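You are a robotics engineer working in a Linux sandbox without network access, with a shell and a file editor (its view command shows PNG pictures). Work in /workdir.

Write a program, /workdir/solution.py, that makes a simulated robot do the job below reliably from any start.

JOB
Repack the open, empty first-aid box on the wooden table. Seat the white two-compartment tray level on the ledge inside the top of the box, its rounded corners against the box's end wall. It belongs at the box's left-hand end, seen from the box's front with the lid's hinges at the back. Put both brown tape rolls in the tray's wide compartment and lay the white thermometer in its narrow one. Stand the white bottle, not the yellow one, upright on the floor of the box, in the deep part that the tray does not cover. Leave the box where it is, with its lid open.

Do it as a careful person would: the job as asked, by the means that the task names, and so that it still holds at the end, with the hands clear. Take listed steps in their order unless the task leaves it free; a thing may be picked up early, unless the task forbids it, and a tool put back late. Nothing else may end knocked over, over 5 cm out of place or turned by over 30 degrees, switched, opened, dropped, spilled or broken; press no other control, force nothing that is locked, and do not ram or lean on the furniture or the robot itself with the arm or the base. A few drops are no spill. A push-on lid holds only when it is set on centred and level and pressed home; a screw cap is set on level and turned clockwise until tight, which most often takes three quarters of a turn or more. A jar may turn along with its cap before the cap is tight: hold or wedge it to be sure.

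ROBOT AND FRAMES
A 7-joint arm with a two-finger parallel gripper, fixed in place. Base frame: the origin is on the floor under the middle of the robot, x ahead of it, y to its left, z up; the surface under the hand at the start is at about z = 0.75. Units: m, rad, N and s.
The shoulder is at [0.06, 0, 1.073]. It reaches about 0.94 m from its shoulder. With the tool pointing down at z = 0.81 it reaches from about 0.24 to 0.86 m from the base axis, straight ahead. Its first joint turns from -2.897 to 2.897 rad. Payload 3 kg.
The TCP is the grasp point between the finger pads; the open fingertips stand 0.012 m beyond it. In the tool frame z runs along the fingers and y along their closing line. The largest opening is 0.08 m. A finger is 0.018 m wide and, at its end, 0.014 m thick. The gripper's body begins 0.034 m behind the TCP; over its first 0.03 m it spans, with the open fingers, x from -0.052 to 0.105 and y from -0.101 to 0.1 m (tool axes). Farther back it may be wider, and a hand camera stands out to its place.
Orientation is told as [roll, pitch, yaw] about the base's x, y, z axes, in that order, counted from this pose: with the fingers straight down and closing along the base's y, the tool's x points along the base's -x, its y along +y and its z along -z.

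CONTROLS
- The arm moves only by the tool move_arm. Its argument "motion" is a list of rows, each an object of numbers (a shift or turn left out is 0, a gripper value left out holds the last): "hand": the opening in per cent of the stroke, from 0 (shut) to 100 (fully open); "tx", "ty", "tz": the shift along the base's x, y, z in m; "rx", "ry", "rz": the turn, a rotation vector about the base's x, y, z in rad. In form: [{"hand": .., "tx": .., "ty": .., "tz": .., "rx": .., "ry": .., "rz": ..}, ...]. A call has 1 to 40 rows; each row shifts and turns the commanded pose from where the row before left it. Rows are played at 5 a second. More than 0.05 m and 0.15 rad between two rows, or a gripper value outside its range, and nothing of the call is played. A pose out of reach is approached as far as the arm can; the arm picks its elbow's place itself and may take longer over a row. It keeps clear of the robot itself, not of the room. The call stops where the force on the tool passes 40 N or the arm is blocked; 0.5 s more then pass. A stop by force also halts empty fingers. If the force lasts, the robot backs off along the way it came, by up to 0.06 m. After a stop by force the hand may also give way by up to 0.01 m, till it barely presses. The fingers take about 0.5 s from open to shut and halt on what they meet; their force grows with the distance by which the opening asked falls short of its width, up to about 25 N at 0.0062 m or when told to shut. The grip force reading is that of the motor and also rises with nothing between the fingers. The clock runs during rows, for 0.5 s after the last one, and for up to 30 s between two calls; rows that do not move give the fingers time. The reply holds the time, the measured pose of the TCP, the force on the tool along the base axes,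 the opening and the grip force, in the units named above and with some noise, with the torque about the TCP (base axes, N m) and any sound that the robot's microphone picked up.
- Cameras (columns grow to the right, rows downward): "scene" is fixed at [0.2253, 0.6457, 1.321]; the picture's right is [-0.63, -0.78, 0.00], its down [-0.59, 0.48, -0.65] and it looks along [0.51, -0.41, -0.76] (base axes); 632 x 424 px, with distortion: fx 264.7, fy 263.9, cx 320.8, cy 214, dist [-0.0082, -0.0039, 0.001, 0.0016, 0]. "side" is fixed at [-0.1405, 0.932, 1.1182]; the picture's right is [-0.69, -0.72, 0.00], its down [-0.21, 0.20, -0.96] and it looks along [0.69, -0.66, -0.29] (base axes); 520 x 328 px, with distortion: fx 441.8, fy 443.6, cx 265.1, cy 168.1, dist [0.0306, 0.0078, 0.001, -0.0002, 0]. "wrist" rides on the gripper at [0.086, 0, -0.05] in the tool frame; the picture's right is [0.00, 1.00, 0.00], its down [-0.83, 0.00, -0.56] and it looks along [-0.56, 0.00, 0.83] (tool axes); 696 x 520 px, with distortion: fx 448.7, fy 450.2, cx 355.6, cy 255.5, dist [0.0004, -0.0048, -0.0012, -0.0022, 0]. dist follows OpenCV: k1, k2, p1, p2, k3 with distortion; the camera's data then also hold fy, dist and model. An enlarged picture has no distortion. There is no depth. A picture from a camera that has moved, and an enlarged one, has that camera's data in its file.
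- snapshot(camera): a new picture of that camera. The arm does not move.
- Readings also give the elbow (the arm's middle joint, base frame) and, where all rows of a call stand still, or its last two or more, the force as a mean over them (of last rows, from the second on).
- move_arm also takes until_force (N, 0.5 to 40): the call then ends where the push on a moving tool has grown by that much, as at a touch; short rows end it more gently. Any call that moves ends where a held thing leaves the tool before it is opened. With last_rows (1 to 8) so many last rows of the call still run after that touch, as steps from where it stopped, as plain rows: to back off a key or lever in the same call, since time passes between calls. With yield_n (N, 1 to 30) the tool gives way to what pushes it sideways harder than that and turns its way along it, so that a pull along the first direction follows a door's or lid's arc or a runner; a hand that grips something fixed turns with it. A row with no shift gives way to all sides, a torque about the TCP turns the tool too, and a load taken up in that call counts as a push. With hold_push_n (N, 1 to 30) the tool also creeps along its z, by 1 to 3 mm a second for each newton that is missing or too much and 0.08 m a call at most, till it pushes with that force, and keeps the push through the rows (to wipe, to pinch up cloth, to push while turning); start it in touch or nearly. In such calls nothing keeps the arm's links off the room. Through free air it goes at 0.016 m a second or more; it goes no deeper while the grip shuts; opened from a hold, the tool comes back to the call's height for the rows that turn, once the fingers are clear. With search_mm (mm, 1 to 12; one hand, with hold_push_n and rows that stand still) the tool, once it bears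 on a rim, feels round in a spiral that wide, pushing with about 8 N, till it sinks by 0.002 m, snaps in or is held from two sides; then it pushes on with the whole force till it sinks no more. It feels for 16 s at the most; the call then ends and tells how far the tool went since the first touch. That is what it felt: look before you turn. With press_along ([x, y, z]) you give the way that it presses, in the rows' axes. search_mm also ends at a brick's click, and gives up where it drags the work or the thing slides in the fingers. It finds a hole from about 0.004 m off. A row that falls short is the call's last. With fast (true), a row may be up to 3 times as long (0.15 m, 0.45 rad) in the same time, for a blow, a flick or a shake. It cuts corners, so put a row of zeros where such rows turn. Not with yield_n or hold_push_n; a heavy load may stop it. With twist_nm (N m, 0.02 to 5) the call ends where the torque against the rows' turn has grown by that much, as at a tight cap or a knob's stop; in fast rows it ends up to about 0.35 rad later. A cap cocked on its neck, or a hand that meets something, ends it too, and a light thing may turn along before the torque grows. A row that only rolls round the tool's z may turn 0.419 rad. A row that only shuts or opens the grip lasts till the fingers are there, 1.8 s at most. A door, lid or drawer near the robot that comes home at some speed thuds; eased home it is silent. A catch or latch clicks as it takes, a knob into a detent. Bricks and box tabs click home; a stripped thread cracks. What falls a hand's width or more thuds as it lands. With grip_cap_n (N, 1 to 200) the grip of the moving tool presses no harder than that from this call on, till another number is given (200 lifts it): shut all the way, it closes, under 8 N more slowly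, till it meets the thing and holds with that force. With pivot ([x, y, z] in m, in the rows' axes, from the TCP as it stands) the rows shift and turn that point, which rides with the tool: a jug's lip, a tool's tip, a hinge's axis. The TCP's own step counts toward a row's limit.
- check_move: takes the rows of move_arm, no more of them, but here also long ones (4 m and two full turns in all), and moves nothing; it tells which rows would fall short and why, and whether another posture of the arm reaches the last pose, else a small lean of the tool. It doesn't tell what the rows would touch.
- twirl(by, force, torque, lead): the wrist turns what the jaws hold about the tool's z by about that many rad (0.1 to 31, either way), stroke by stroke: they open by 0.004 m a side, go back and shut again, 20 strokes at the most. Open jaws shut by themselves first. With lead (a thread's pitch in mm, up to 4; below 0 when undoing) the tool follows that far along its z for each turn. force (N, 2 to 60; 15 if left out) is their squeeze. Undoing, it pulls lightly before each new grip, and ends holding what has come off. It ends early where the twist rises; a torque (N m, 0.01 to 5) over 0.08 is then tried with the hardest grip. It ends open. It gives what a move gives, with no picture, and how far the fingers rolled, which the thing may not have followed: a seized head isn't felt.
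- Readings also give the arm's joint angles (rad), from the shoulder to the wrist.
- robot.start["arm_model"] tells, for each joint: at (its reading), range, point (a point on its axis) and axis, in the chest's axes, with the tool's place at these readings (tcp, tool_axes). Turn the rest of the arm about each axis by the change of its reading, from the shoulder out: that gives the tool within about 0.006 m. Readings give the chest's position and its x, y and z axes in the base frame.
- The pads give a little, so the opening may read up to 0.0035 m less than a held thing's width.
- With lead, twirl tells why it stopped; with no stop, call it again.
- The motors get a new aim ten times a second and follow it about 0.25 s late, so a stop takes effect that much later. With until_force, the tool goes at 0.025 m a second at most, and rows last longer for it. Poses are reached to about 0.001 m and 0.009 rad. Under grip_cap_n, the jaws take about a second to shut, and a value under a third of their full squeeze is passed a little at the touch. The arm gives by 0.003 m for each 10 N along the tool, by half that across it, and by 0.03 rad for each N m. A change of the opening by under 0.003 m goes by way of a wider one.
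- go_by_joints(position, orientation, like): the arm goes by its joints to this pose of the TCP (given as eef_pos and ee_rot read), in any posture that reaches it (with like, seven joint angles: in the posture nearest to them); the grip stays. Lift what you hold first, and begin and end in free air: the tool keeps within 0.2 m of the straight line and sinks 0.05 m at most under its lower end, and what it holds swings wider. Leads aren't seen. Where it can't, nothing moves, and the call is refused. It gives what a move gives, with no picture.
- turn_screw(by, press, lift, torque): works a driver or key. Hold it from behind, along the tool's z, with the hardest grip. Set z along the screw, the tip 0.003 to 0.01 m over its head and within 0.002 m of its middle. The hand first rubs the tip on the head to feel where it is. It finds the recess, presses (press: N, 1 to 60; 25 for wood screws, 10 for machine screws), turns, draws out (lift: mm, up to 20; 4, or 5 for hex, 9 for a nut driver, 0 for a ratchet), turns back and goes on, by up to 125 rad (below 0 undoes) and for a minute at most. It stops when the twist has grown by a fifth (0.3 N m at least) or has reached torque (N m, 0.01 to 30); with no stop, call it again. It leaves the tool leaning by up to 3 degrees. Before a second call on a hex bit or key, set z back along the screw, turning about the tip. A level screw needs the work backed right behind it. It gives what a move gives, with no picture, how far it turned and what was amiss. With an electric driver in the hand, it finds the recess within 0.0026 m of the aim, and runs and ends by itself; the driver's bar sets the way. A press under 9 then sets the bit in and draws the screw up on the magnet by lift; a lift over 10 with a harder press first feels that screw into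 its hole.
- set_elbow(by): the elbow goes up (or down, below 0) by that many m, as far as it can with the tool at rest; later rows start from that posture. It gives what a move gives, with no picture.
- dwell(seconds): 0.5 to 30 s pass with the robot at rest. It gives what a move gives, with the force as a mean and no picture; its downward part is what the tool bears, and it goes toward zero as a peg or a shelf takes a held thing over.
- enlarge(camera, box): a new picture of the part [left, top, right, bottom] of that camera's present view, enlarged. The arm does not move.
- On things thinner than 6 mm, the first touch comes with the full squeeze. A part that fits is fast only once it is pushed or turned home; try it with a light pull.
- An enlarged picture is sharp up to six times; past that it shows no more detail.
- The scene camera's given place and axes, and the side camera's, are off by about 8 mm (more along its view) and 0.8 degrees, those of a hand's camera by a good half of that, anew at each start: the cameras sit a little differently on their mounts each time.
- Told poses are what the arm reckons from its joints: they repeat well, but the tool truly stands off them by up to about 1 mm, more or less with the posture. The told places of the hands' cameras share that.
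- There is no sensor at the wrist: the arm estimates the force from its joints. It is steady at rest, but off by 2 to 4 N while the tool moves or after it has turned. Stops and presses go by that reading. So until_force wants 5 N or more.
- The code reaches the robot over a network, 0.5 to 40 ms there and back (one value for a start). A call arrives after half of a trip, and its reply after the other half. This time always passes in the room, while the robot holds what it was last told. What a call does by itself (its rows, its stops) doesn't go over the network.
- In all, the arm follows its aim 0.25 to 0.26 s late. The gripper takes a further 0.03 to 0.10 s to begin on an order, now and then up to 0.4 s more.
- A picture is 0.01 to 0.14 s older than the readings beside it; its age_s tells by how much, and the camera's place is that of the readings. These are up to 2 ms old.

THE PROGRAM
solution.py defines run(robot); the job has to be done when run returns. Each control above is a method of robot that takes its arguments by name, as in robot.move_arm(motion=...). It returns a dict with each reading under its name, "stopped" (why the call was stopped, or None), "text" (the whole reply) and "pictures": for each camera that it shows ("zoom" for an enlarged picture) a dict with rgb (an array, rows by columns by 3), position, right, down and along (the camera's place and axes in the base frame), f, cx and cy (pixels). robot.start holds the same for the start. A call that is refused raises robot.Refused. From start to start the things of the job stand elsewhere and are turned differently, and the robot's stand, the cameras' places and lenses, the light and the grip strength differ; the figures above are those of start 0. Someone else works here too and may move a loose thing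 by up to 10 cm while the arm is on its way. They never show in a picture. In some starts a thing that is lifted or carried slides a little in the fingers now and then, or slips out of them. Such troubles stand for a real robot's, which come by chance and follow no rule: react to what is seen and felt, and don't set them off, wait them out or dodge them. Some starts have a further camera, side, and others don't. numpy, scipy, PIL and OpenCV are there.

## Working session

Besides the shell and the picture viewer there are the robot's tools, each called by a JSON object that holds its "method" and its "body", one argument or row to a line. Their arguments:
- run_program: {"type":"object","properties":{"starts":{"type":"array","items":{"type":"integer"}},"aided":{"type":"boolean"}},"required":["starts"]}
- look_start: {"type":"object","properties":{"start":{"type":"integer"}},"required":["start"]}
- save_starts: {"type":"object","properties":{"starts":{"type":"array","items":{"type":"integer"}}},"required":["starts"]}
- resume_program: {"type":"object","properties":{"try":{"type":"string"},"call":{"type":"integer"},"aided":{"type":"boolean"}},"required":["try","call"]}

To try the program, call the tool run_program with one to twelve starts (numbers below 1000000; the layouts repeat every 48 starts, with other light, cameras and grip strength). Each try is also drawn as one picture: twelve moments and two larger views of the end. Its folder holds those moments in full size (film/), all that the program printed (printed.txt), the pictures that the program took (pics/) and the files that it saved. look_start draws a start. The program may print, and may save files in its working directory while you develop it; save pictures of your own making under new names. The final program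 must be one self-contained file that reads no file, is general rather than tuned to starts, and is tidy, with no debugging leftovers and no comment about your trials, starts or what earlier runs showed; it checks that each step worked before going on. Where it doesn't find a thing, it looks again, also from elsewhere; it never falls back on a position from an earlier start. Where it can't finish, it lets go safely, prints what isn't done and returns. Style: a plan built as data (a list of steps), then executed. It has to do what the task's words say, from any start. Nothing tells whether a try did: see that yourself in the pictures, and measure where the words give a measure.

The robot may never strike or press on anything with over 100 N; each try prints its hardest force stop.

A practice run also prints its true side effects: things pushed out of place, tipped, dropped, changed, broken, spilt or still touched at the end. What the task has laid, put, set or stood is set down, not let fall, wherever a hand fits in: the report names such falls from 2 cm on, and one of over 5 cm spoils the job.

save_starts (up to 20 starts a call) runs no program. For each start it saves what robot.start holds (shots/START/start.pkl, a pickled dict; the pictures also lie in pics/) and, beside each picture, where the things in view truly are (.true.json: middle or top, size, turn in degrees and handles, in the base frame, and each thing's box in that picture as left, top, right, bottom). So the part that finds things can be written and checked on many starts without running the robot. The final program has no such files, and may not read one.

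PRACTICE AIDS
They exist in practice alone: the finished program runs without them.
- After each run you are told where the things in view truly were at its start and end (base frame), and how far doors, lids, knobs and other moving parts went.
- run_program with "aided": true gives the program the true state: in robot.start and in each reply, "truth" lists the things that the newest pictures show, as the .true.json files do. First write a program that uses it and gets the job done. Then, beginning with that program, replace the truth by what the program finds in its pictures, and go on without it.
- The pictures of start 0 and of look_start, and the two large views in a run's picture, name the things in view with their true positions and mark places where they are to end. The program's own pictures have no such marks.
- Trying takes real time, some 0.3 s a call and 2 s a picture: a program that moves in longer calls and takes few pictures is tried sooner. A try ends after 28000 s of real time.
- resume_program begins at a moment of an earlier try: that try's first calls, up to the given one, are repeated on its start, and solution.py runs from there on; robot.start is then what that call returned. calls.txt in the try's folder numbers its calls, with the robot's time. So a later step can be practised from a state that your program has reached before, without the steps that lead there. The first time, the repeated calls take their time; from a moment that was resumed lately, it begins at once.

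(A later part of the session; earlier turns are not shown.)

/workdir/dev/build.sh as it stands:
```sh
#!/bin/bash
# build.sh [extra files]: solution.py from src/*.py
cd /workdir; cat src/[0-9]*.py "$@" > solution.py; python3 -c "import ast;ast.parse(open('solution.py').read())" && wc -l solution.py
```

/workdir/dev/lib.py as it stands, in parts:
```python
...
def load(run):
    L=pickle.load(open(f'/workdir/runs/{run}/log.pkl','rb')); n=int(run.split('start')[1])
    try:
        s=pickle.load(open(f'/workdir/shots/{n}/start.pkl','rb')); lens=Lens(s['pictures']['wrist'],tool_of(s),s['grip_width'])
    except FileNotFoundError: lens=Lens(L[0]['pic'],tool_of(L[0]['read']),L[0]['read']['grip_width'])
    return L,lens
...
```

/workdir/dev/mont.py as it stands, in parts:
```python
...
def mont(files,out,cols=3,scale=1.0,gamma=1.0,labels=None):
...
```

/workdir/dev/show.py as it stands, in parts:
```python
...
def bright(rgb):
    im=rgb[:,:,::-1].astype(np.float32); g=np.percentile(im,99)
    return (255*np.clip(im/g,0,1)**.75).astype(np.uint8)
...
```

```bash
cd /workdir && dev/build.sh && cat dev/spy.py && python3 - <<'PYEOF'
import json,glob
f=sorted(glob.glob('/workdir/shots/0/pics/*.true.json'))[0]
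print(json.dumps(json.load(open(f)))[:2500])
PYEOF
```

```text
1525 solution.py
import pickle, time
import numpy as np
from scipy.spatial.transform import Rotation as Rot

KIND = {'lift-out tray': ('tray', .0165), 'plaster tape roll': ('roll', .0125), 'digital thermometer': ('thermometer', .0055),
        'alcohol bottle': ('bottle', .0565)}


def true_poses(truth):
    """list of (kind, pose4x4, raw)"""
    if isinstance(truth, dict):
        truth = truth['things']
    out = []
    for t in truth or []:
        T = np.eye(4)
        if t['name'] in KIND:
            k, h = KIND[t['name']]
            T[:3, :3] = Rot.from_euler('z', t.get('yaw', 0), degrees=True).as_matrix()
            T[:3, 3] = np.array(t['centre']) - [0, 0, h]
            out.append((k, T, t))
        elif t['name'] == 'first-aid box ledge':
            T[:3, :3] = Rot.from_euler('z', t['yaw'], degrees=True).as_matrix()
            T[:3, 3] = np.array(t['top']) + T[:3, 0] * .055 - [0, 0, .064]
            out.append(('box', T, t))
    return out


class Spy:
    """logs calls, pictures and truth"""

    def __init__(s, robot):
        s.r = robot; s.start = robot.start; s.Refused = robot.Refused
        s.log = []; s.tag = ''; s.read = robot.start; s.truth = robot.start.get('truth'); s.calls = 0
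        s.moves = []

    def __getattr__(s, name):
        f = getattr(s.r, name)

        def call(**k):
            r = f(**k); s.calls += 1
            if r.get('truth'): s.truth = r['truth']
            if 'eef_pos' in r:
                s.read = r
                s.moves.append(dict(call=s.calls, tag=s.tag, name=name, read={a: b for a, b in r.items() if a not in ('pictures',)}))
                if r.get('stopped') or 'sound' in r['text'].lower() or 'out of reach' in r['text']:
                    print(f'   [call {s.calls} t={r["t"]:.1f}] stopped={r.get("stopped")} force={r["contact_force"]}',
                          [l for l in r['text'].split('\n') if 'sound' in l.lower() or 'reach' in l or 'heard' in l])
            for cam, p in (r.get('pictures') or {}).items():
                s.log.append(dict(tag=s.tag, call=s.calls, cam=cam, pic=p, truth=r.get('truth'),
                                  read={a: b for a, b in s.read.items() if a not in ('pictures', 'truth', 'text')}))
            return r
        return call

    def save(s):
        pickle.dump(s.log, open('log.pkl', 'wb'))
        pickle.dump(s.moves, open('moves.pkl', 'wb'))
{"time_s": 0.0, "things": [{"name": "lift-out tray", "centre": [0.509, 0.246, 0.766], "size": [0.126, 0.156, 0.033], "yaw": -72.0, "tilt": 0, "foot_top_z": [0.75, 0.783], "box": [339, 189, 406, 245]}, {"name": "first-aid box ledge", "top": [0.777, 0.294, 0.814], "size": [0.13, 0.16], "yaw": -89.0}, {"name": "plaster tape roll", "centre": [0.512, 0.38, 0.762], "size": [0.036, 0.036, 0.025], "yaw": -105.0, "tilt": 0, "foot_top_z": [0.75, 0.775], "box": [326, 234, 340, 250]}, {"name": "wide tray well", "top": [0.503, 0.265, 0.753], "size": [0.07, 0.136], "yaw": -72.0}, {"name": "plaster tape roll", "centre": [0.36, 0.618, 0.762], "size":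 [0.036, 0.036, 0.025], "yaw": -140.0, "tilt": 0, "foot_top_z": [0.75, 0.775], "box": [280, 344, 300, 368]}, {"name": "digital thermometer", "centre": [0.465, 0.655, 0.755], "size": [0.129, 0.02, 0.011], "yaw": 10.0, "tilt": 0, "foot_top_z": [0.75, 0.761], "box": [228, 305, 270, 351]}, {"name": "narrow tray well", "top": [0.522, 0.208, 0.753], "size": [0.038, 0.144], "yaw": -72.0}, {"name": "alcohol bottle", "centre": [0.29, 0.299, 0.806], "size": [0.043, 0.042, 0.113], "yaw": -104.0, "tilt": 0, "foot_top_z": [0.75, 0.863], "box": [413, 264, 442, 297]}, {"name": "bottle cap", "centre": [0.29, 0.299, 0.857], "size": [0.026, 0.026, 0.018], "yaw": -104.0, "tilt": 0, "foot_top_z": [0.848, 0.866], "box": [429, 258, 444, 273]}, {"name": "long wrapped bandage", "centre": [0.517, 0.084, 0.762], "corners": [[0.557, 0.13, 0.765], [0.535, 0.143, 0.76], [0.476, 0.038, 0.76], [0.498, 0.026, 0.76]], "top_z": 0.775, "box": [384, 185, 426, 198]}, {"name": "torn paper sleeve", "centre": [0.641, 0.064, 0.754], "corners": [[0.674, 0.042, 0.765], [0.654, 0.098, 0.76], [0.612, 0.088, 0.754], [0.63, 0.032, 0.759]], "top_z": 0.766, "own_corners": [[0.612, 0.088, 0.754], [0.63, 0.032, 0.759], [0.674, 0.042, 0.765], [0.654, 0.098, 0.76]], "lies_open": 1.0, "box": [371, 161, 389, 178]}, {"name": "long gauze roll", "centre": [0.669, 0.44, 0.763], "corners": [[0.731, 0.459, 0.767], [0.714, 0.481, 0.764], [0.611, 0.422, 0.764], [0.622, 0.397, 0.758]], "top_z": 0.776, "box": [257, 205, 303, 228]}, {"name": "torn foil wrapper", "centre": [0.612, 0.031, 0.753], "corners": [[0.684, 0.022, 0.759], [0.592, 0.101, 0.75], [0.531, 0.041, 0.762], [0.636, -0.049, 0.77]], "top_z": 0.77, "own_corners": [[0.592, 0.101, 0.75], [0.531, 0.041, 0.762], [0.636, -0.049, 0.77], [0.684, 0.022, 0.759]], "lies_open": 1.0,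 "box": [377, 155, 410, 187]}, {"name": "short gauze roll"
```

{"method": "run_program", "body": {
  "starts": [3,4]
}}

```text
start 3: the program ran to its end; ended at 373 s after 268 calls; force stops 1, the hardest at 42 N; side effects: aid box was pushed out of place; bandage long was pushed out of place; paper sleeve was pushed out of place; paper scrap was pushed out of place; paper scrap was pushed out of place; aid box lid was changed; picture: runs/012_start3/film.png
truly, at the start (base frame, m): lift-out tray middle [0.569, 0.208, 0.766], turned 81.0 degrees; first-aid box ledge top [0.777, 0.244, 0.814], turned -89.0 degrees; plaster tape roll middle [0.607, 0.485, 0.762], turned -46.0 degrees; wide tray well top [0.566, 0.188, 0.753], turned 81.0 degrees; plaster tape roll middle [0.326, 0.406, 0.762], turned 68.0 degrees; digital thermometer middle [0.341, 0.505, 0.755], turned -176.0 degrees; narrow tray well top [0.575, 0.247, 0.753], turned 81.0 degrees; alcohol bottle middle [0.415, 0.431, 0.806], turned -28.0 degrees; first-aid box well top [0.779, 0.133, 0.753], turned -89.0 degrees; bottle cap middle [0.415, 0.431, 0.857], turned -28.0 degrees; thermometer button middle [0.394, 0.508, 0.762], slid to -0.0 (shut 0.0, open 0.001)
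truly, at the end (base frame, m): lift-out tray middle [0.388, 0.171, 0.766], turned -60.0 degrees; first-aid box ledge top [0.64, 0.032, 0.839], turned -162.0 degrees; plaster tape roll middle [0.607, 0.485, 0.762], turned -46.0 degrees; wide tray well top [0.378, 0.188, 0.753], turned -60.0 degrees; plaster tape roll middle [0.326, 0.406, 0.762], turned 68.0 degrees; digital thermometer middle [0.341, 0.505, 0.755], turned -176.0 degrees; narrow tray well top [0.408, 0.137, 0.753], turned -60.0 degrees; alcohol bottle middle [0.415, 0.432, 0.806], turned -28.0 degrees; first-aid box well top [0.526, 0.024, 0.784], turned -162.0 degrees; bottle cap middle [0.415, 0.432, 0.857], turned -28.0 degrees; first-aid box middle [0.586, 0.018, 0.827], turned -162.0 degrees; long wrapped bandage middle [0.431, -0.026, 0.762]; short gauze roll middle [0.702, 0.342, 0.764]; long gauze roll middle [0.669, 0.39, 0.763]
truly, parts that move: thermometer button slides from 0 (shut) to 1 (open) mm: -0 at the start, -0 to -0 on the way, -0 at the end; clear case lid turns from 0 (shut) to 95 (open) degrees: -0 at the start, -0 to -0 on the way, -0 at the end; red latch turns from 0 (shut) to 70 (open) degrees: 70.7 at the start, 0 to 70.7 on the way, 0 at the end; first-aid box lid turns from 0 (shut) to 90 (open) degrees: 107.7 at the start, 46.6 to 124.3 on the way, 124.3 at the end; red carry handle turns from 0 (shut) to 90 (open) degrees: 0.3 at the start, -0 to 6.7 on the way, 6.7 at the end
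Setback: the tray met something on its way down.
Setback: the tray is not where it was.
Setback: the arm was held up (stopped in row 9: the force on the tool passed its limit at 42 N (the readings are from after the stop); the commanded pose is now the measured one).
Not done: seat the tray at the box's left end; put the first roll in the wide compartment; put the second roll in the wide compartment; lay the thermometer in the narrow compartment; stand the white bottle in the deep part of the box.

start 4: the program ran to its end; ended at 265 s after 157 calls; force stops 0; side effects: none; picture: runs/012_start4/film.png
truly, at the start (base frame, m): lift-out tray middle [0.611, 0.206, 0.766], turned 74.0 degrees; first-aid box ledge top [0.827, 0.244, 0.814], turned -89.0 degrees; plaster tape roll middle [0.524, 0.567, 0.762], turned 81.0 degrees; wide tray well top [0.605, 0.187, 0.753], turned 74.0 degrees; plaster tape roll middle [0.457, 0.417, 0.762], turned 81.0 degrees; digital thermometer middle [0.344, 0.604, 0.755], turned -115.0 degrees; narrow tray well top [0.622, 0.244, 0.753], turned 74.0 degrees; alcohol bottle middle [0.359, 0.306, 0.806], turned 165.0 degrees; bottle cap middle [0.359, 0.306, 0.857], turned 165.0 degrees; thermometer button middle [0.367, 0.652, 0.762], slid to -0.0 (shut 0.0, open 0.001)
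truly, at the end (base frame, m): lift-out tray middle [0.827, 0.243, 0.831], turned -89.0 degrees; first-aid box ledge top [0.827, 0.245, 0.814], turned -90.0 degrees; plaster tape roll middle [0.839, 0.264, 0.83], turned 157.0 degrees; wide tray well top [0.827, 0.263, 0.817], turned -89.0 degrees; plaster tape roll middle [0.791, 0.266, 0.83], turned 34.0 degrees; digital thermometer middle [0.827, 0.203, 0.823], turned -179.0 degrees; narrow tray well top [0.828, 0.203, 0.817], turned -89.0 degrees; alcohol bottle middle [0.829, 0.131, 0.809], turned -65.0 degrees; long wrapped bandage middle [0.567, 0.034, 0.762]; torn foil wrapper middle [0.662, -0.019, 0.753], its own corners [[0.642, 0.051, 0.75], [0.581, -0.009, 0.762], [0.686, -0.099, 0.77], [0.734, -0.028, 0.759]], 100% lying open; torn paper sleeve middle [0.691, 0.014, 0.754], its own corners [[0.662, 0.038, 0.754], [0.68, -0.018, 0.759], [0.724, -0.008, 0.765], [0.704, 0.047, 0.76]], 100% lying open; paper scrap middle [0.628, -0.083, 0.754], its own corners [[0.607, -0.089, 0.75], [0.639, -0.102, 0.75], [0.643, -0.08, 0.755], [0.618, -0.064, 0.75]], 100% lying open; bottle cap middle [0.829, 0.131, 0.86], turned -65.0 degrees
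truly, parts that move: thermometer button slides from 0 (shut) to 1 (open) mm: -0 at the start, -0 to -0 on the way, -0 at the end; clear case lid turns from 0 (shut) to 95 (open) degrees: -0 at the start, -0 to -0 on the way, -0 at the end; red latch turns from 0 (shut) to 70 (open) degrees: 70.7 at the start, 70.7 to 70.7 on the way, 70.7 at the end; first-aid box lid turns from 0 (shut) to 90 (open) degrees: 107.7 at the start, 107.7 to 107.9 on the way, 107.9 at the end; red carry handle turns from 0 (shut) to 90 (open) degrees: 0.3 at the start, 0.3 to 0.4 on the way, 0.4 at the end
The box is packed.
```

View /workdir/runs/012_start3/film.png

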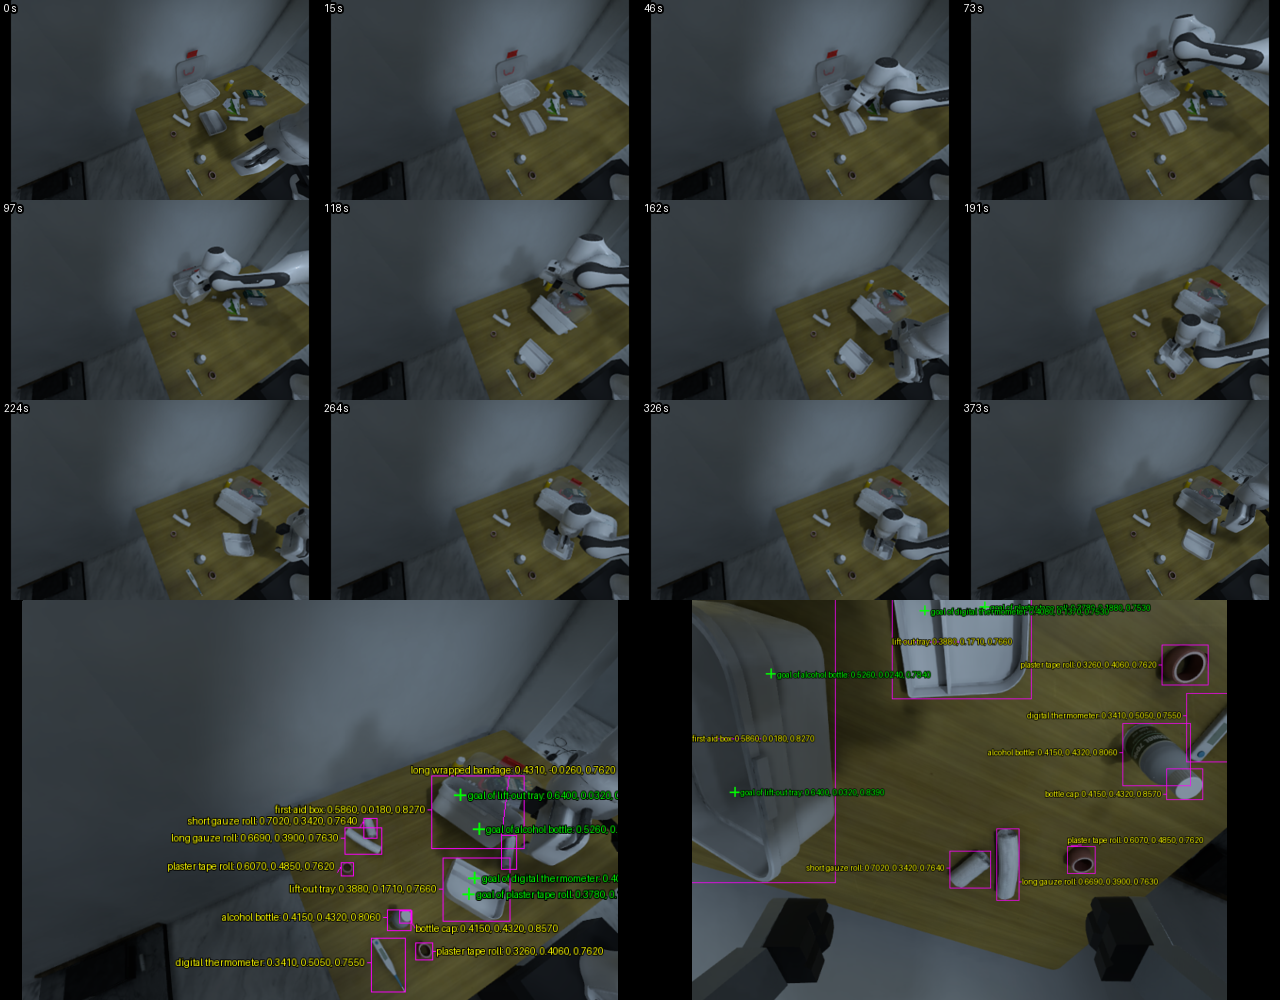

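```bash
cd /workdir && ls runs/012_start3/pics | tr '\n' ' '; cut -c1-220 runs/012_start3/calls.txt | sed -n 1,110p
```

```text
000_scene.json 000_scene.png 000_side.json 000_side.png 000_wrist.json 000_wrist.png 003_wrist.json 003_wrist.png 008_wrist.json 008_wrist.png 013_wrist.json 013_wrist.png 018_wrist.json 018_wrist.png 022_wrist.json 022_wrist.png 026_wrist.json 026_wrist.png 030_wrist.json 030_wrist.png 035_wrist.json 035_wrist.png 039_wrist.json 039_wrist.png 043_wrist.json 043_wrist.png 047_wrist.json 047_wrist.png 050_wrist.json 050_wrist.png 057_wrist.json 057_wrist.png 062_wrist.json 062_wrist.png 080_wrist.json 080_wrist.png 084_wrist.json 084_wrist.png 088_wrist.json 088_wrist.png 093_wrist.json 093_wrist.png 097_wrist.json 097_wrist.png 102_wrist.json 102_wrist.png 106_wrist.json 106_wrist.png 110_wrist.json 110_wrist.png 113_wrist.json 113_wrist.png 117_wrist.json 117_wrist.png 120_wrist.json 120_wrist.png 127_wrist.json 127_wrist.png 131_wrist.json 131_wrist.png 145_wrist.json 145_wrist.png 148_wrist.json 148_wrist.png 155_wrist.json 155_wrist.png 159_wrist.json 159_wrist.png 171_wrist.json 171_wrist.png 174_wrist.json 174_wrist.png 179_wrist.json 179_wrist.png 184_wrist.json 184_wrist.png 198_wrist.json 198_wrist.png 201_wrist.json 201_wrist.png 208_wrist.json 208_wrist.png 212_wrist.json 212_wrist.png 224_wrist.json 224_wrist.png 227_wrist.json 227_wrist.png 230_wrist.json 230_wrist.png 235_wrist.json 235_wrist.png 249_wrist.json 249_wrist.png 252_wrist.json 252_wrist.png 257_wrist.json 257_wrist.png 262_wrist.json 262_wrist.png 272_wrist.json 272_wrist.png 276_wrist.json 276_wrist.png 282_wrist.json 282_wrist.png 286_wrist.json 286_wrist.png 302_wrist.json 302_wrist.png 1 2.2 s move_arm
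2 3.2 s dwell
3 3.3 s snapshot
4 5.0 s move_arm
5 6.0 s set_elbow
6 7.0 s dwell
7 7.0 s snapshot
8 8.9 s move_arm
9 10.1 s set_elbow
10 11.1 s dwell
11 11.1 s snapshot
12 12.9 s move_arm
13 14.1 s set_elbow
14 15.1 s dwell
15 15.1 s snapshot
16 24.0 s move_arm
17 25.0 s dwell
18 25.0 s snapshot
19 31.1 s move_arm
20 32.1 s dwell
21 32.1 s snapshot
22 38.2 s move_arm
23 39.2 s dwell
24 39.2 s snapshot
25 45.9 s move_arm
26 47.3 s set_elbow
27 48.3 s dwell
28 48.3 s snapshot
29 51.7 s move_arm
30 52.8 s dwell
31 52.8 s snapshot
32 56.0 s move_arm
33 57.0 s dwell
34 57.0 s snapshot
35 72.8 s move_arm
36 73.8 s dwell
37 73.8 s snapshot
38 76.1 s move_arm
39 77.1 s dwell
40 77.2 s snapshot
41 78.9 s move_arm
42 79.6 s move_arm
43 80.3 s move_arm
44 81.1 s move_arm
45 82.1 s dwell
46 82.1 s snapshot
47 83.1 s move_arm
48 85.6 s move_arm
49 86.6 s dwell
50 86.6 s snapshot
51 87.8 s move_arm
52 89.7 s move_arm
53 96.7 s move_arm
54 97.6 s move_arm
55 98.3 s move_arm
56 99.6 s move_arm
57 100.3 s move_arm
58 101.5 s move_arm
59 102.4 s move_arm
60 104.5 s move_arm
61 105.9 s move_arm
62 107.2 s move_arm
63 112.3 s move_arm
64 113.3 s dwell
65 113.3 s snapshot
66 117.3 s move_arm
67 118.3 s dwell
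68 118.3 s snapshot
69 122.3 s move_arm
70 123.3 s set_elbow
71 124.3 s dwell
72 124.3 s snapshot
73 126.3 s move_arm
74 127.4 s set_elbow
75 128.4 s dwell
76 128.4 s snapshot
77 130.4 s move_arm
78 131.6 s set_elbow
79 132.6 s dwell
80 132.7 s snapshot
81 137.4 s move_arm
82 138.4 s set_elbow
83 139.4 s dwell
84 139.5 s snapshot
85 141.4 s move_arm
86 142.4 s set_elbow
87 143.4 s dwell
88 143.4 s snapshot
89 152.1 s move_arm
90 153.2 s dwell
91 153.2 s snapshot
92 156.9 s move_arm
93 157.9 s dwell
94 157.9 s snapshot
95 161.9 s move_arm
96 162.9 s dwell
97 162.9 s snapshot
98 165.9 s move_arm
99 166.9 s dwell
100 166.9 s snapshot
101 169.3 s move_arm
102 170.0 s move_arm
103 170.7 s move_arm
104 171.4 s move_arm
105 172.5 s dwell
106 172.5 s snapshot
107 173.7 s move_arm
108 176.2 s move_arm
109 177.2 s dwell
110 177.2 s snapshot
```

```bash
cd /workdir && cp solution.py dev/fallback_v1.py && dev/build.sh dev/trace.py && ls runs/012_start3/film
```

```text
1591 solution.py
00_0s.png
01_15s.png
02_46s.png
03_73s.png
04_97s.png
05_118s.png
06_162s.png
07_191s.png
08_224s.png
09_264s.png
10_326s.png
11_373s.png
```

{"method": "run_program", "body": {
  "starts": [3],
  "aided": true
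}}

```text
start 3: the program ran to its end; ended at 278 s after 182 calls; force stops 0; side effects: digital thermometer was let fall 3 cm into its place; picture: runs/013_start3/film.png
truly, at the start (base frame, m): lift-out tray middle [0.569, 0.208, 0.766], turned 81.0 degrees; first-aid box ledge top [0.777, 0.244, 0.814], turned -89.0 degrees; plaster tape roll middle [0.607, 0.485, 0.762], turned -46.0 degrees; wide tray well top [0.566, 0.188, 0.753], turned 81.0 degrees; plaster tape roll middle [0.326, 0.406, 0.762], turned 68.0 degrees; digital thermometer middle [0.341, 0.505, 0.755], turned -176.0 degrees; narrow tray well top [0.575, 0.247, 0.753], turned 81.0 degrees; alcohol bottle middle [0.415, 0.431, 0.806], turned -28.0 degrees; first-aid box well top [0.779, 0.133, 0.753], turned -89.0 degrees; bottle cap middle [0.415, 0.431, 0.857], turned -28.0 degrees; thermometer button middle [0.394, 0.508, 0.762], slid to -0.0 (shut 0.0, open 0.001)
truly, at the end (base frame, m): lift-out tray middle [0.777, 0.245, 0.831], turned -89.0 degrees; first-aid box ledge top [0.777, 0.246, 0.814], turned -90.0 degrees; plaster tape roll middle [0.794, 0.268, 0.83], turned -74.0 degrees; wide tray well top [0.777, 0.265, 0.817], turned -89.0 degrees; plaster tape roll middle [0.74, 0.266, 0.83], turned -33.0 degrees; digital thermometer middle [0.776, 0.206, 0.823], turned -179.0 degrees; narrow tray well top [0.777, 0.205, 0.817], turned -89.0 degrees; alcohol bottle middle [0.777, 0.133, 0.809], turned -77.0 degrees; long wrapped bandage middle [0.517, 0.034, 0.762]; bottle cap middle [0.777, 0.133, 0.86], turned -77.0 degrees; torn foil wrapper middle [0.612, -0.019, 0.753], its own corners [[0.592, 0.051, 0.75], [0.531, -0.009, 0.762], [0.636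, -0.099, 0.77], [0.684, -0.028, 0.759]], 100% lying open; torn paper sleeve middle [0.641, 0.014, 0.754], its own corners [[0.612, 0.038, 0.754], [0.63, -0.018, 0.759], [0.674, -0.008, 0.765], [0.654, 0.048, 0.76]], 100% lying open; paper scrap middle [0.578, -0.083, 0.754], its own corners [[0.557, -0.089, 0.75], [0.589, -0.102, 0.75], [0.593, -0.08, 0.755], [0.568, -0.064, 0.75]], 100% lying open; bottle cap middle [0.76, -0.093, 0.839], turned -58.0 degrees; paper scrap middle [0.737, 0.054, 0.753], its own corners [[0.738, 0.077, 0.751], [0.717, 0.049, 0.751], [0.735, 0.032, 0.753], [0.754, 0.059, 0.75]], 100% lying open; first-aid box middle [0.779, 0.19, 0.802], turned -90.0 degrees
truly, parts that move: thermometer button slides from 0 (shut) to 1 (open) mm: -0 at the start, -0 to -0 on the way, -0 at the end; clear case lid turns from 0 (shut) to 95 (open) degrees: -0 at the start, -0 to -0 on the way, -0 at the end; red latch turns from 0 (shut) to 70 (open) degrees: 70.7 at the start, 70.7 to 70.7 on the way, 70.7 at the end; first-aid box lid turns from 0 (shut) to 90 (open) degrees: 107.7 at the start, 107.7 to 108.4 on the way, 108.4 at the end; red carry handle turns from 0 (shut) to 90 (open) degrees: 0.3 at the start, 0.3 to 0.4 on the way, 0.4 at the end
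The box is packed.
```

```bash
cd /workdir && cat dev/mont.py dev/show.py | head -60; python3 - <<'PYEOF'
import sys; sys.path.append('dev')
from mont import mont
from show import bright
import numpy as np
from PIL import Image
d='runs/012_start3/'
ims=[bright(np.array(Image.open(d+f'pics/{n}_wrist.png').convert('RGB'))) for n in ('047','050','057','062')]
f=[bright(np.array(Image.open(d+f'film/{n}.png').convert('RGB').crop((300,80,540,260)).resize((696,520),Image.BICUBIC))) for n in ('04_97s','05_118s')]
mont(ims+f,'view/a.png',2,1)
PYEOF
```

```text
import sys,cv2,numpy as np
def mont(files,out,cols=3,scale=1.0,gamma=1.0,labels=None):
    ims=[]
    for i,f in enumerate(files):
        im=cv2.imread(f) if isinstance(f,str) else f
        if gamma!=1: im=(255*(im/255.)**gamma).astype(np.uint8)
        if scale!=1: im=cv2.resize(im,None,fx=scale,fy=scale,interpolation=cv2.INTER_AREA if scale<1 else cv2.INTER_CUBIC)
        im=im.copy()
        lab=labels[i] if labels else (f[-32:] if isinstance(f,str) else str(i))
        cv2.putText(im,lab,(4,14),0,0.45,(0,255,255),1)
        ims.append(im)
    h=max(i.shape[0] for i in ims);w=max(i.shape[1] for i in ims)
    rows=(len(ims)+cols-1)//cols
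    M=np.zeros((rows*h,cols*w,3),np.uint8)
    for k,im in enumerate(ims):
        M[(k//cols)*h:(k//cols)*h+im.shape[0],(k%cols)*w:(k%cols)*w+im.shape[1]]=im
    cv2.imwrite(out,M)
if __name__=='__main__':
    mont(sys.argv[5:],sys.argv[1],int(sys.argv[2]),float(sys.argv[3]),float(sys.argv[4]))
import sys,pickle,cv2,numpy as np
sys.path.append('/workdir/dev')
from mont import mont
def bright(rgb):
    im=rgb[:,:,::-1].astype(np.float32); g=np.percentile(im,99)
    return (255*np.clip(im/g,0,1)**.75).astype(np.uint8)
if __name__=='__main__':
    out,cols,scale=sys.argv[1],int(sys.argv[2]),float(sys.argv[3]); ims=[];labs=[]
    for spec in sys.argv[4:]:
        run,tags=spec.split(':'); L=pickle.load(open(f'/workdir/runs/{run}/log.pkl','rb'))
        for tag in tags.split(','):
            for i,l in enumerate(L):
                if l['tag']==tag or str(i)==tag: ims.append(bright(l['pic']['rgb'])); labs.append(f"{run} {i} {l['tag']}")
    mont(ims,out,cols,scale,1,labs)
```

View /workdir/view/a.png

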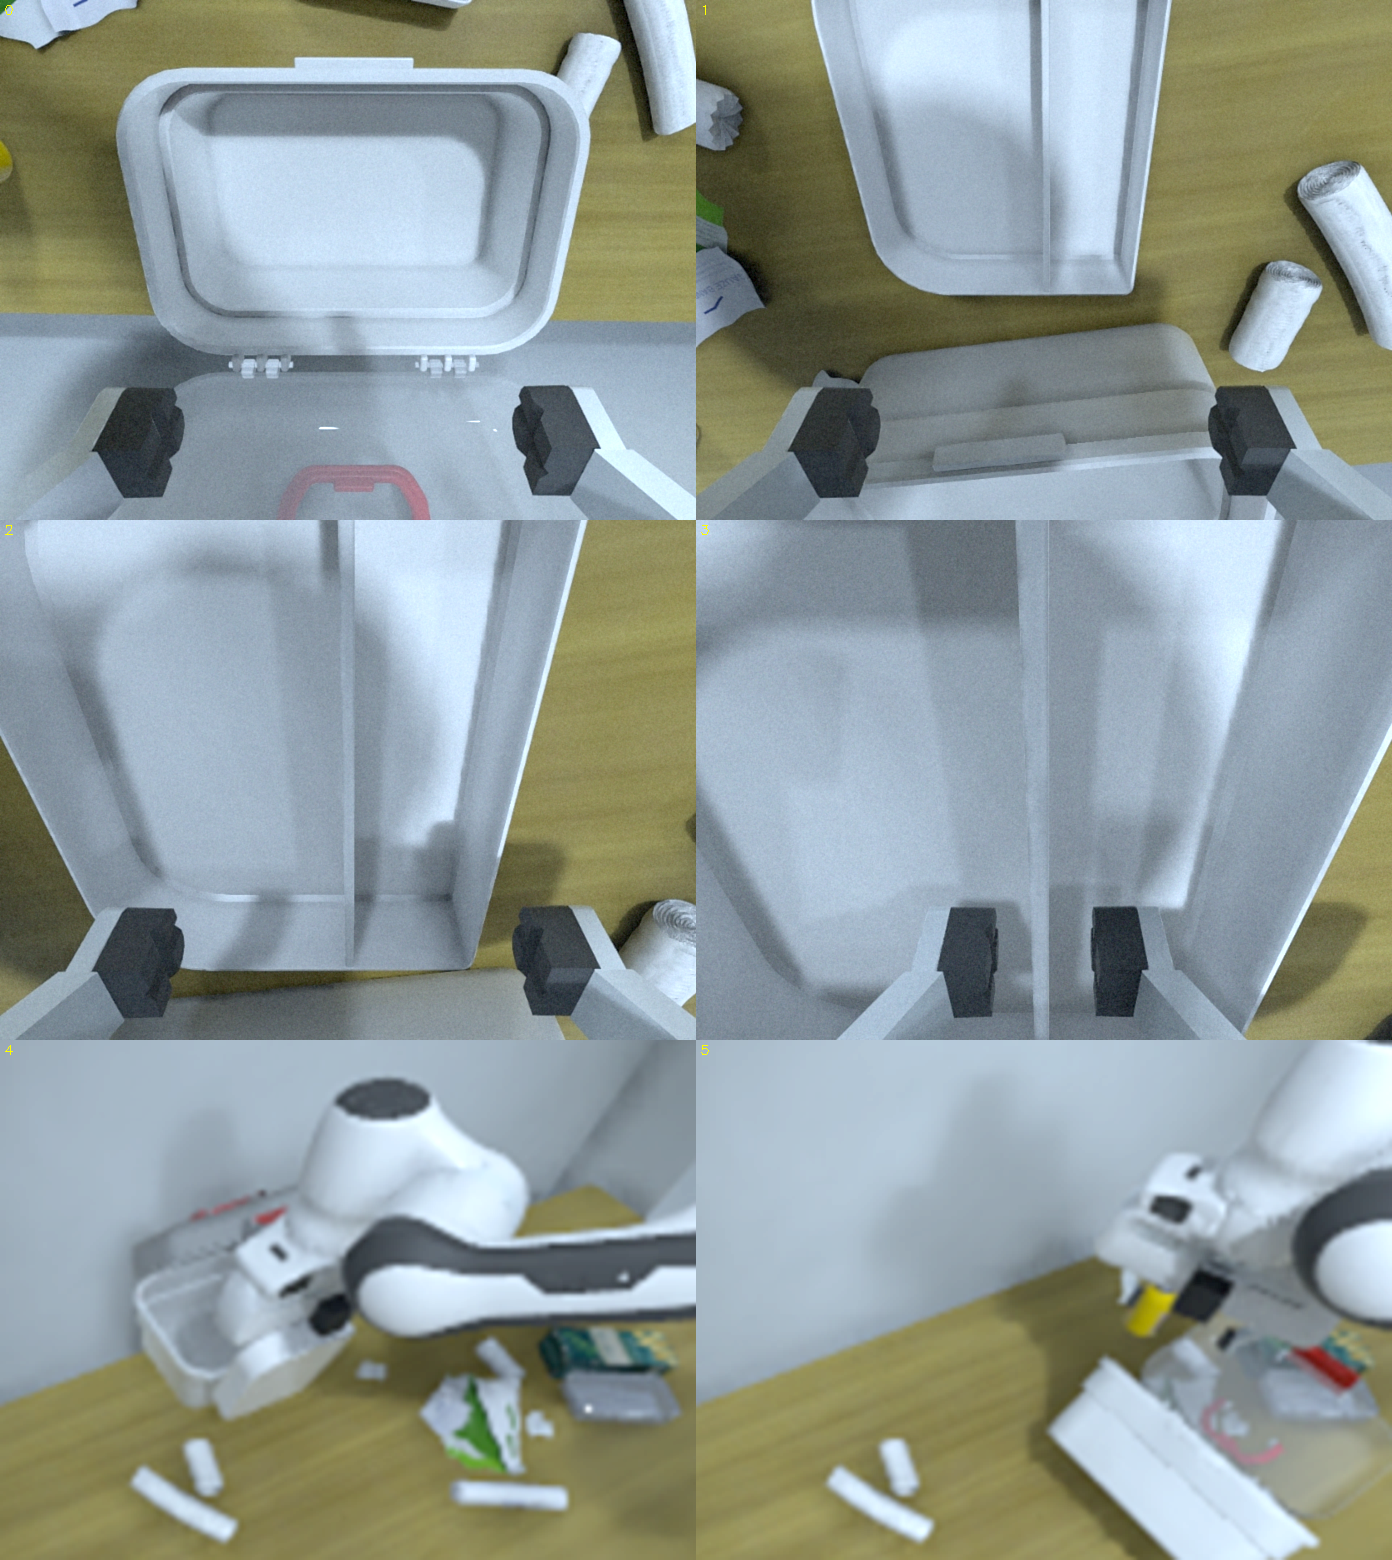

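```bash
cd /workdir && cat > solution.py <<'PYEOF'
def run(robot):
    print(robot.start['text'][:900])
    robot.snapshot(camera='wrist')
    robot.enlarge(camera='scene', box=[330,100,480,220])
    try:
        robot.snapshot(camera='side')
    except Exception as e: print(e)
PYEOF
```

```text
(no output)
```

{"method": "resume_program", "body": {
  "try": "012_start3",
  "call": 53
}}

```text
start 3: the program ran to its end; ended at 97 s after 3 calls; force stops 0; side effects: aid box was pushed out of place; aid box lid was changed; aid box lid is still touched; aid tray is still touched; picture: runs/014_start3/film.png
truly, at the start (base frame, m): lift-out tray middle [0.569, 0.208, 0.766], turned 81.0 degrees; first-aid box ledge top [0.777, 0.244, 0.814], turned -89.0 degrees; plaster tape roll middle [0.607, 0.485, 0.762], turned -46.0 degrees; wide tray well top [0.566, 0.188, 0.753], turned 81.0 degrees; plaster tape roll middle [0.326, 0.406, 0.762], turned 68.0 degrees; digital thermometer middle [0.341, 0.505, 0.755], turned -176.0 degrees; narrow tray well top [0.575, 0.247, 0.753], turned 81.0 degrees; alcohol bottle middle [0.415, 0.431, 0.806], turned -28.0 degrees; first-aid box well top [0.779, 0.133, 0.753], turned -89.0 degrees; bottle cap middle [0.415, 0.431, 0.857], turned -28.0 degrees; thermometer button middle [0.394, 0.508, 0.762], slid to -0.0 (shut 0.0, open 0.001)
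truly, at the end (base frame, m): lift-out tray middle [0.739, 0.238, 0.858], turned -90.0 degrees; first-aid box ledge top [0.852, 0.26, 0.814], turned -90.0 degrees; plaster tape roll middle [0.607, 0.485, 0.762], turned -46.0 degrees; wide tray well top [0.726, 0.258, 0.855], turned -90.0 degrees; plaster tape roll middle [0.326, 0.406, 0.762], turned 68.0 degrees; digital thermometer middle [0.341, 0.505, 0.755], turned -176.0 degrees; narrow tray well top [0.726, 0.198, 0.855], turned -90.0 degrees; alcohol bottle middle [0.415, 0.431, 0.806], turned -28.0 degrees; red latch middle [0.819, 0.205, 1.016], turned to 67.7 degrees (shut 0.0, open 70.0); first-aid box middle [0.855, 0.205, 0.802], turned -90.0 degrees; first-aid box lid middle [0.908, 0.205, 0.942], turned to 49.8 degrees (shut 0.0, open 90.0); red carry handle middle [0.938, 0.204, 0.931], turned to -0.0 degrees (shut 0.0, open 90.0); short gauze roll middle [0.702, 0.342, 0.764]; paper scrap middle [0.737, 0.054, 0.753], its own corners [[0.738, 0.077, 0.751], [0.717, 0.049, 0.751], [0.735, 0.032, 0.753], [0.754, 0.059, 0.75]], 100% lying open; long gauze roll middle [0.669, 0.39, 0.763]; torn paper sleeve middle [0.641, 0.014, 0.754], its own corners [[0.612, 0.038, 0.754], [0.63, -0.018, 0.759], [0.674, -0.008, 0.765], [0.654, 0.048, 0.76]], 100% lying open
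truly, parts that move: thermometer button slides from 0 (shut) to 1 (open) mm: -0 at the start, -0 to -0 on the way, -0 at the end; clear case lid turns from 0 (shut) to 95 (open) degrees: -0 at the start, -0 to -0 on the way, -0 at the end; red latch turns from 0 (shut) to 70 (open) degrees: 70.7 at the start, 67.7 to 70.7 on the way, 67.7 at the end; first-aid box lid turns from 0 (shut) to 90 (open) degrees: 107.7 at the start, 49.8 to 107.7 on the way, 49.8 at the end; red carry handle turns from 0 (shut) to 90 (open) degrees: 0.3 at the start, -0 to 0.3 on the way, -0 at the end
t: 96.7
eef_pos: [0.7557, 0.221, 0.907]
ee_rot: [0.0, -0.005, -3.122]
contact_force: [-5.1, -1.2, 0.6]
wrist_torque: [-0.4, -0.55, 0.05]
grip_width: 0.0018
gripper_force: 28.0
joint angles: [-0.019, 0.796, 0.445, 1.382, -0.361, 1.049, -2.67]
elbow: [0.339, 0.03, 1.241]
joints allow a turn about the tool's z of: [5.236, -1.047]
chest position: [0.0001, 0.0001, 1.0729]
chest axes: [[1.0, 0.0, 0.0001], [0.0, 1.0, 0.0], [-0.0001, 0.0, 1.0]]
```

```bash
cd /workdir && ls runs/014_start3/pics; python3 - <<'PYEOF'
import sys,glob; sys.path.append('dev')
from mont import mont
from show import bright
import numpy as np
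from PIL import Image
fs=sorted(glob.glob('runs/014_start3/pics/*.png'))[-3:]
print(fs)
mont([bright(np.array(Image.open(f).convert('RGB'))) for f in fs],'view/a.png',2,1)
PYEOF
grep -n "best_move\|take tray\|set_down tray\|sight box" runs/013_start3/notes.txt | head
```

```text
068_wrist.json
068_wrist.png
069_zoom.json
069_zoom.png
070_side.json
070_side.png
['runs/014_start3/pics/068_wrist.png', 'runs/014_start3/pics/069_zoom.png', 'runs/014_start3/pics/070_side.png']
10:  24    39s p7   sight box box: True match 0.61 n 2 err [-1.3 -2.7  0. ] yaw -0.0 tilt 0/None
22:  34    56s p10 best_move tray: grip [ 19. -20.  24.] z [ 0.  0. -1.] goal [77.4 24.4 81.4]
24:  37    72s p11  sight box box: True match 0.74 n 3 err [-2.1 -0.2  0. ] yaw 0.0 tilt 0/None
26:  37    72s p11  best_move tray: grip [ 19. -20.  24.] z [ 0.  0. -1.] goal [77.7 24.5 81.4]
28:  40    75s p12  best_move tray: grip [ 19. -20.  24.] z [ 0.  0. -1.] goal [77.7 24.5 81.4]
29:  40    75s p12 take tray
39:  55    92s p15 best_move tray: grip [ 19. -20.  24.] z [ 0.  0. -1.] goal [77.7 24.5 81.4]
41:  58    95s p16  sight box box: True match 0.65 n 4 err [-2.2 -0.4  0. ] yaw 0.0 tilt 0/None
43:  58    95s p16  best_move tray: grip [ 19. -20.  24.] z [ 0.  0. -1.] goal [77.7 24.5 81.4]
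45:  61    98s p17  best_move tray: grip [ 19. -20.  24.] z [ 0.  0. -1.] goal [77.7 24.5 81.4]
```

View /workdir/view/a.png

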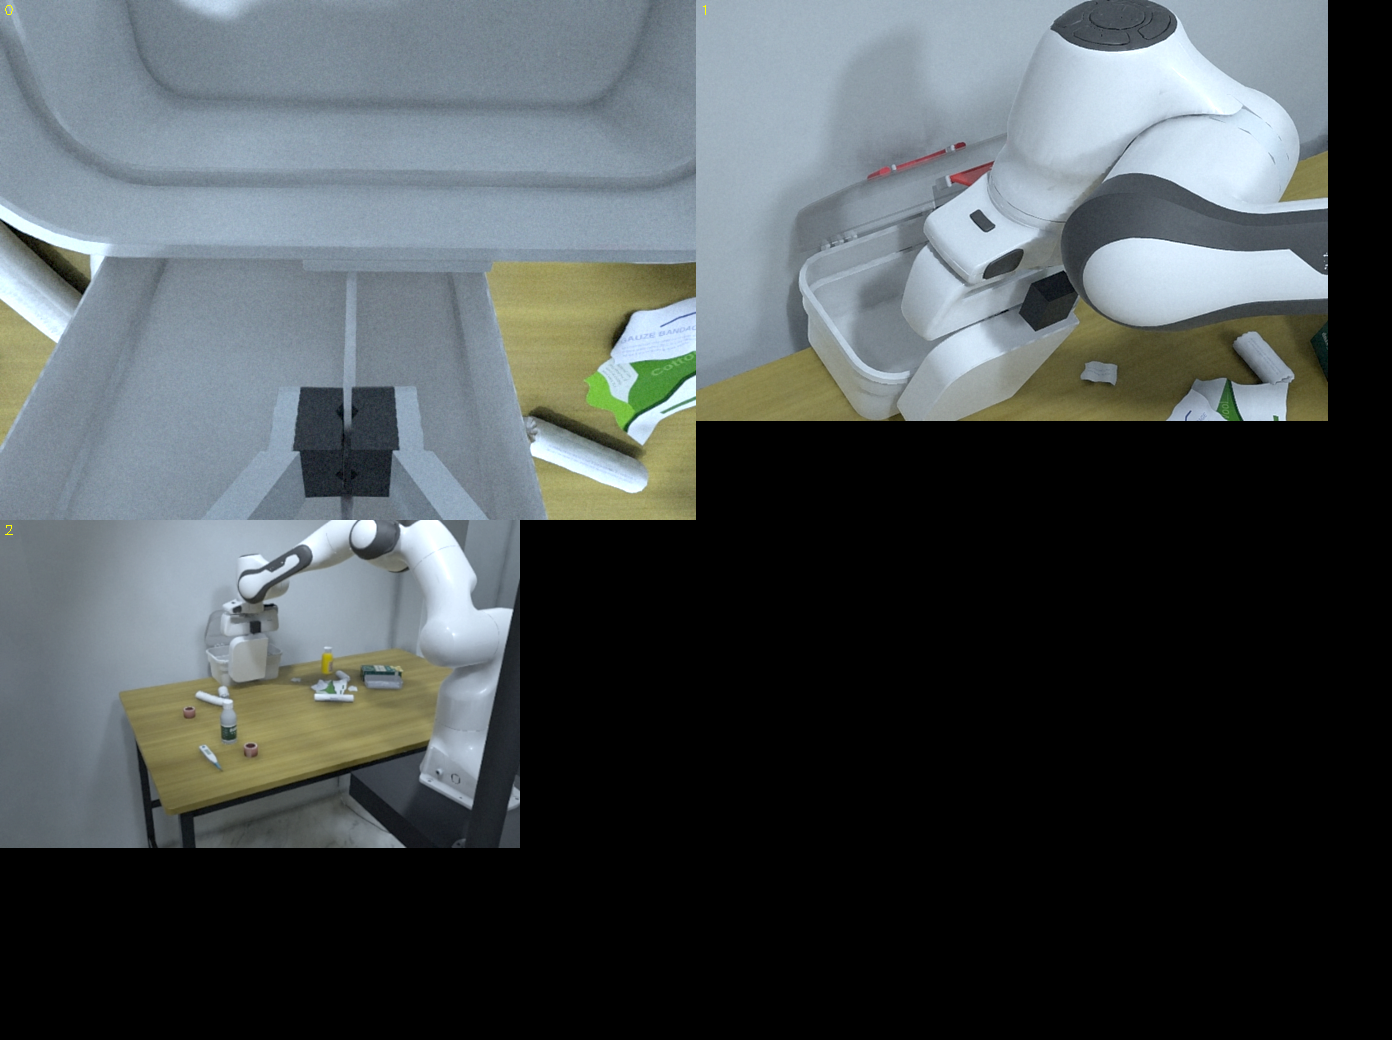

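```bash
cd /workdir && sed -n 26,60p runs/013_start3/notes.txt | cut -c1-250; grep -n "best_move tray" runs/01[01]*/notes.txt | awk -F'grip' '{print $1 $2}' | cut -c1-120 | awk '!s[substr($0,1,18)]++'
```

```text
  37    72s p11  best_move tray: grip [ 19. -20.  24.] z [ 0.  0. -1.] goal [77.7 24.5 81.4]
  40    75s p12  sight tray tray: True match 0.99 n 8 err [1.2 0.3 0.5] yaw 0.5 tilt 0/0
  40    75s p12  best_move tray: grip [ 19. -20.  24.] z [ 0.  0. -1.] goal [77.7 24.5 81.4]
  40    75s p12 take tray
  44    78s p13    unmoved? match 0.82/0.59 shift 0.7 n 157 err [1.2 0.3 0.5] yaw 0.5 tilt 0/0
  46    82s p13  feel_down : left 0.2 w 22.5
  48    83s p14    unmoved? match 0.96/0.49 shift 1.1 n 54 err [1.2 0.3 0.5] yaw 0.5 tilt 0/0
   [call 50 t=86.6] stopped=stopped in row 7: the held thing left the tool; the commanded pose is now the measured one force=[1.0, -0.6, 0.5] []
  50    87s p14 put_back tray
  50    87s p14 let_go tray
Setback: the arm was held up (stopped in row 7: the held thing left the tool; the commanded pose is now the measured one).
  52    89s p14 search tray
  55    92s p15  sight tray tray: True match 0.99 n 1 err [1.5 0.9 0.5] yaw -0.2 tilt 0/0
  55    92s p15 best_move tray: grip [ 19. -20.  24.] z [ 0.  0. -1.] goal [77.7 24.5 81.4]
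  55    92s p15 look_into_box 
  58    95s p16  sight box box: True match 0.65 n 4 err [-2.2 -0.4  0. ] yaw 0.0 tilt 0/None
  58    95s p16 approach tray
  58    95s p16  best_move tray: grip [ 19. -20.  24.] z [ 0.  0. -1.] goal [77.7 24.5 81.4]
  61    98s p17  sight tray tray: True match 0.99 n 2 err [1.4 0.4 0.5] yaw -0.2 tilt 0/0
  61    98s p17  best_move tray: grip [ 19. -20.  24.] z [ 0.  0. -1.] goal [77.7 24.5 81.4]
  61    98s p17 take tray
  64   101s p18    unmoved? match 0.73/0.59 shift 0.7 n 158 err [1.4 0.4 0.5] yaw -0.2 tilt 0/0
  66   105s p18  feel_down : left 0.0 w 21.9
  68   106s p19    unmoved? match 0.96/0.49 shift 1.1 n 53 err [1.4 0.4 0.5] yaw -0.2 tilt 0/0
  70   109s p19 set_down tray
   [call 74 t=120.3] stopped=stopped in row 10: the force on the tool changed by as much as was asked; the commanded pose now lies on the row's line, as far along as the tool got force=[-1.2, 1.1, 2.0] []
  74   120s p19  feel_down : left 2.6 w 2.7
  76   122s p19  feel_down : left 2.8 w 2.7
  76   122s p19 let_go tray
  78   125s p19 look_into_box 
  81   134s p20  sight box box: True match 0.50 n 5 err [-0.2  0.5  0. ] yaw 1.0 tilt 0/None
  81   134s p20  sight tray tray: True match 0.77 n 1 err [-1.  -0.4 -0.5] yaw -0.2 tilt 0/0
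  81   134s p20 best_move roll: grip [ 0.  0. 23.] z [ 0.  0. -1.] goal [79.4 26.8 81.7]
  81   134s p20 approach first roll
  81   134s p20  best_move roll: grip [ 0.  0. 23.] z [ 0.  0. -1.] goal [79.4 26.8 81.7]
runs/010_start0/notes.txt:28:  40    93s p12 best_move tray:  [19.  0. 24.] z [ 0.  0. -1.] goal [77.6 29.2 81.4]
runs/011_start1/notes.txt:24:  38    78s p11 best_move tray:  [19.  0. 24.] z [ 0.  0. -1.] goal [77.5 29.2 81.4]
runs/011_start13/notes.txt:22:  36    67s p11 best_move tray:  [ 19. -20.  24.] z [ 0.   0.1 -1. ] goal [69.5 54.3 81.4]
runs/011_start15/notes.txt:24:  43    86s p13 best_move tray:  [19.  0. 24.] z [-0.  -0.1 -1. ] goal [77.4 24.1 81.4]
runs/011_start19/notes.txt:21:  33    62s p10 best_move tray:  [ 19. -50.  24.] z [ 0.  0. -1.] goal [82.6 34.1 81.4]
runs/011_start2/notes.txt:23:  39    81s p12 best_move tray:  [19.  0. 24.] z [ 0.   0.1 -1. ] goal [77.5 29.3 81.4]
runs/011_start23/notes.txt:25:  41    83s p12 best_move tray:  [19.  0. 24.] z [ 0.   0.1 -1. ] goal [ 29.2 -77.5  81.4]
runs/011_start30/notes.txt:23:  37    80s p11 best_move tray:  [ 62. -20.  24.] z [ 0.  0. -1.] goal [77.6 29.3 81.4]
runs/011_start8/notes.txt:25:  44    78s p13 best_move tray: None
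```

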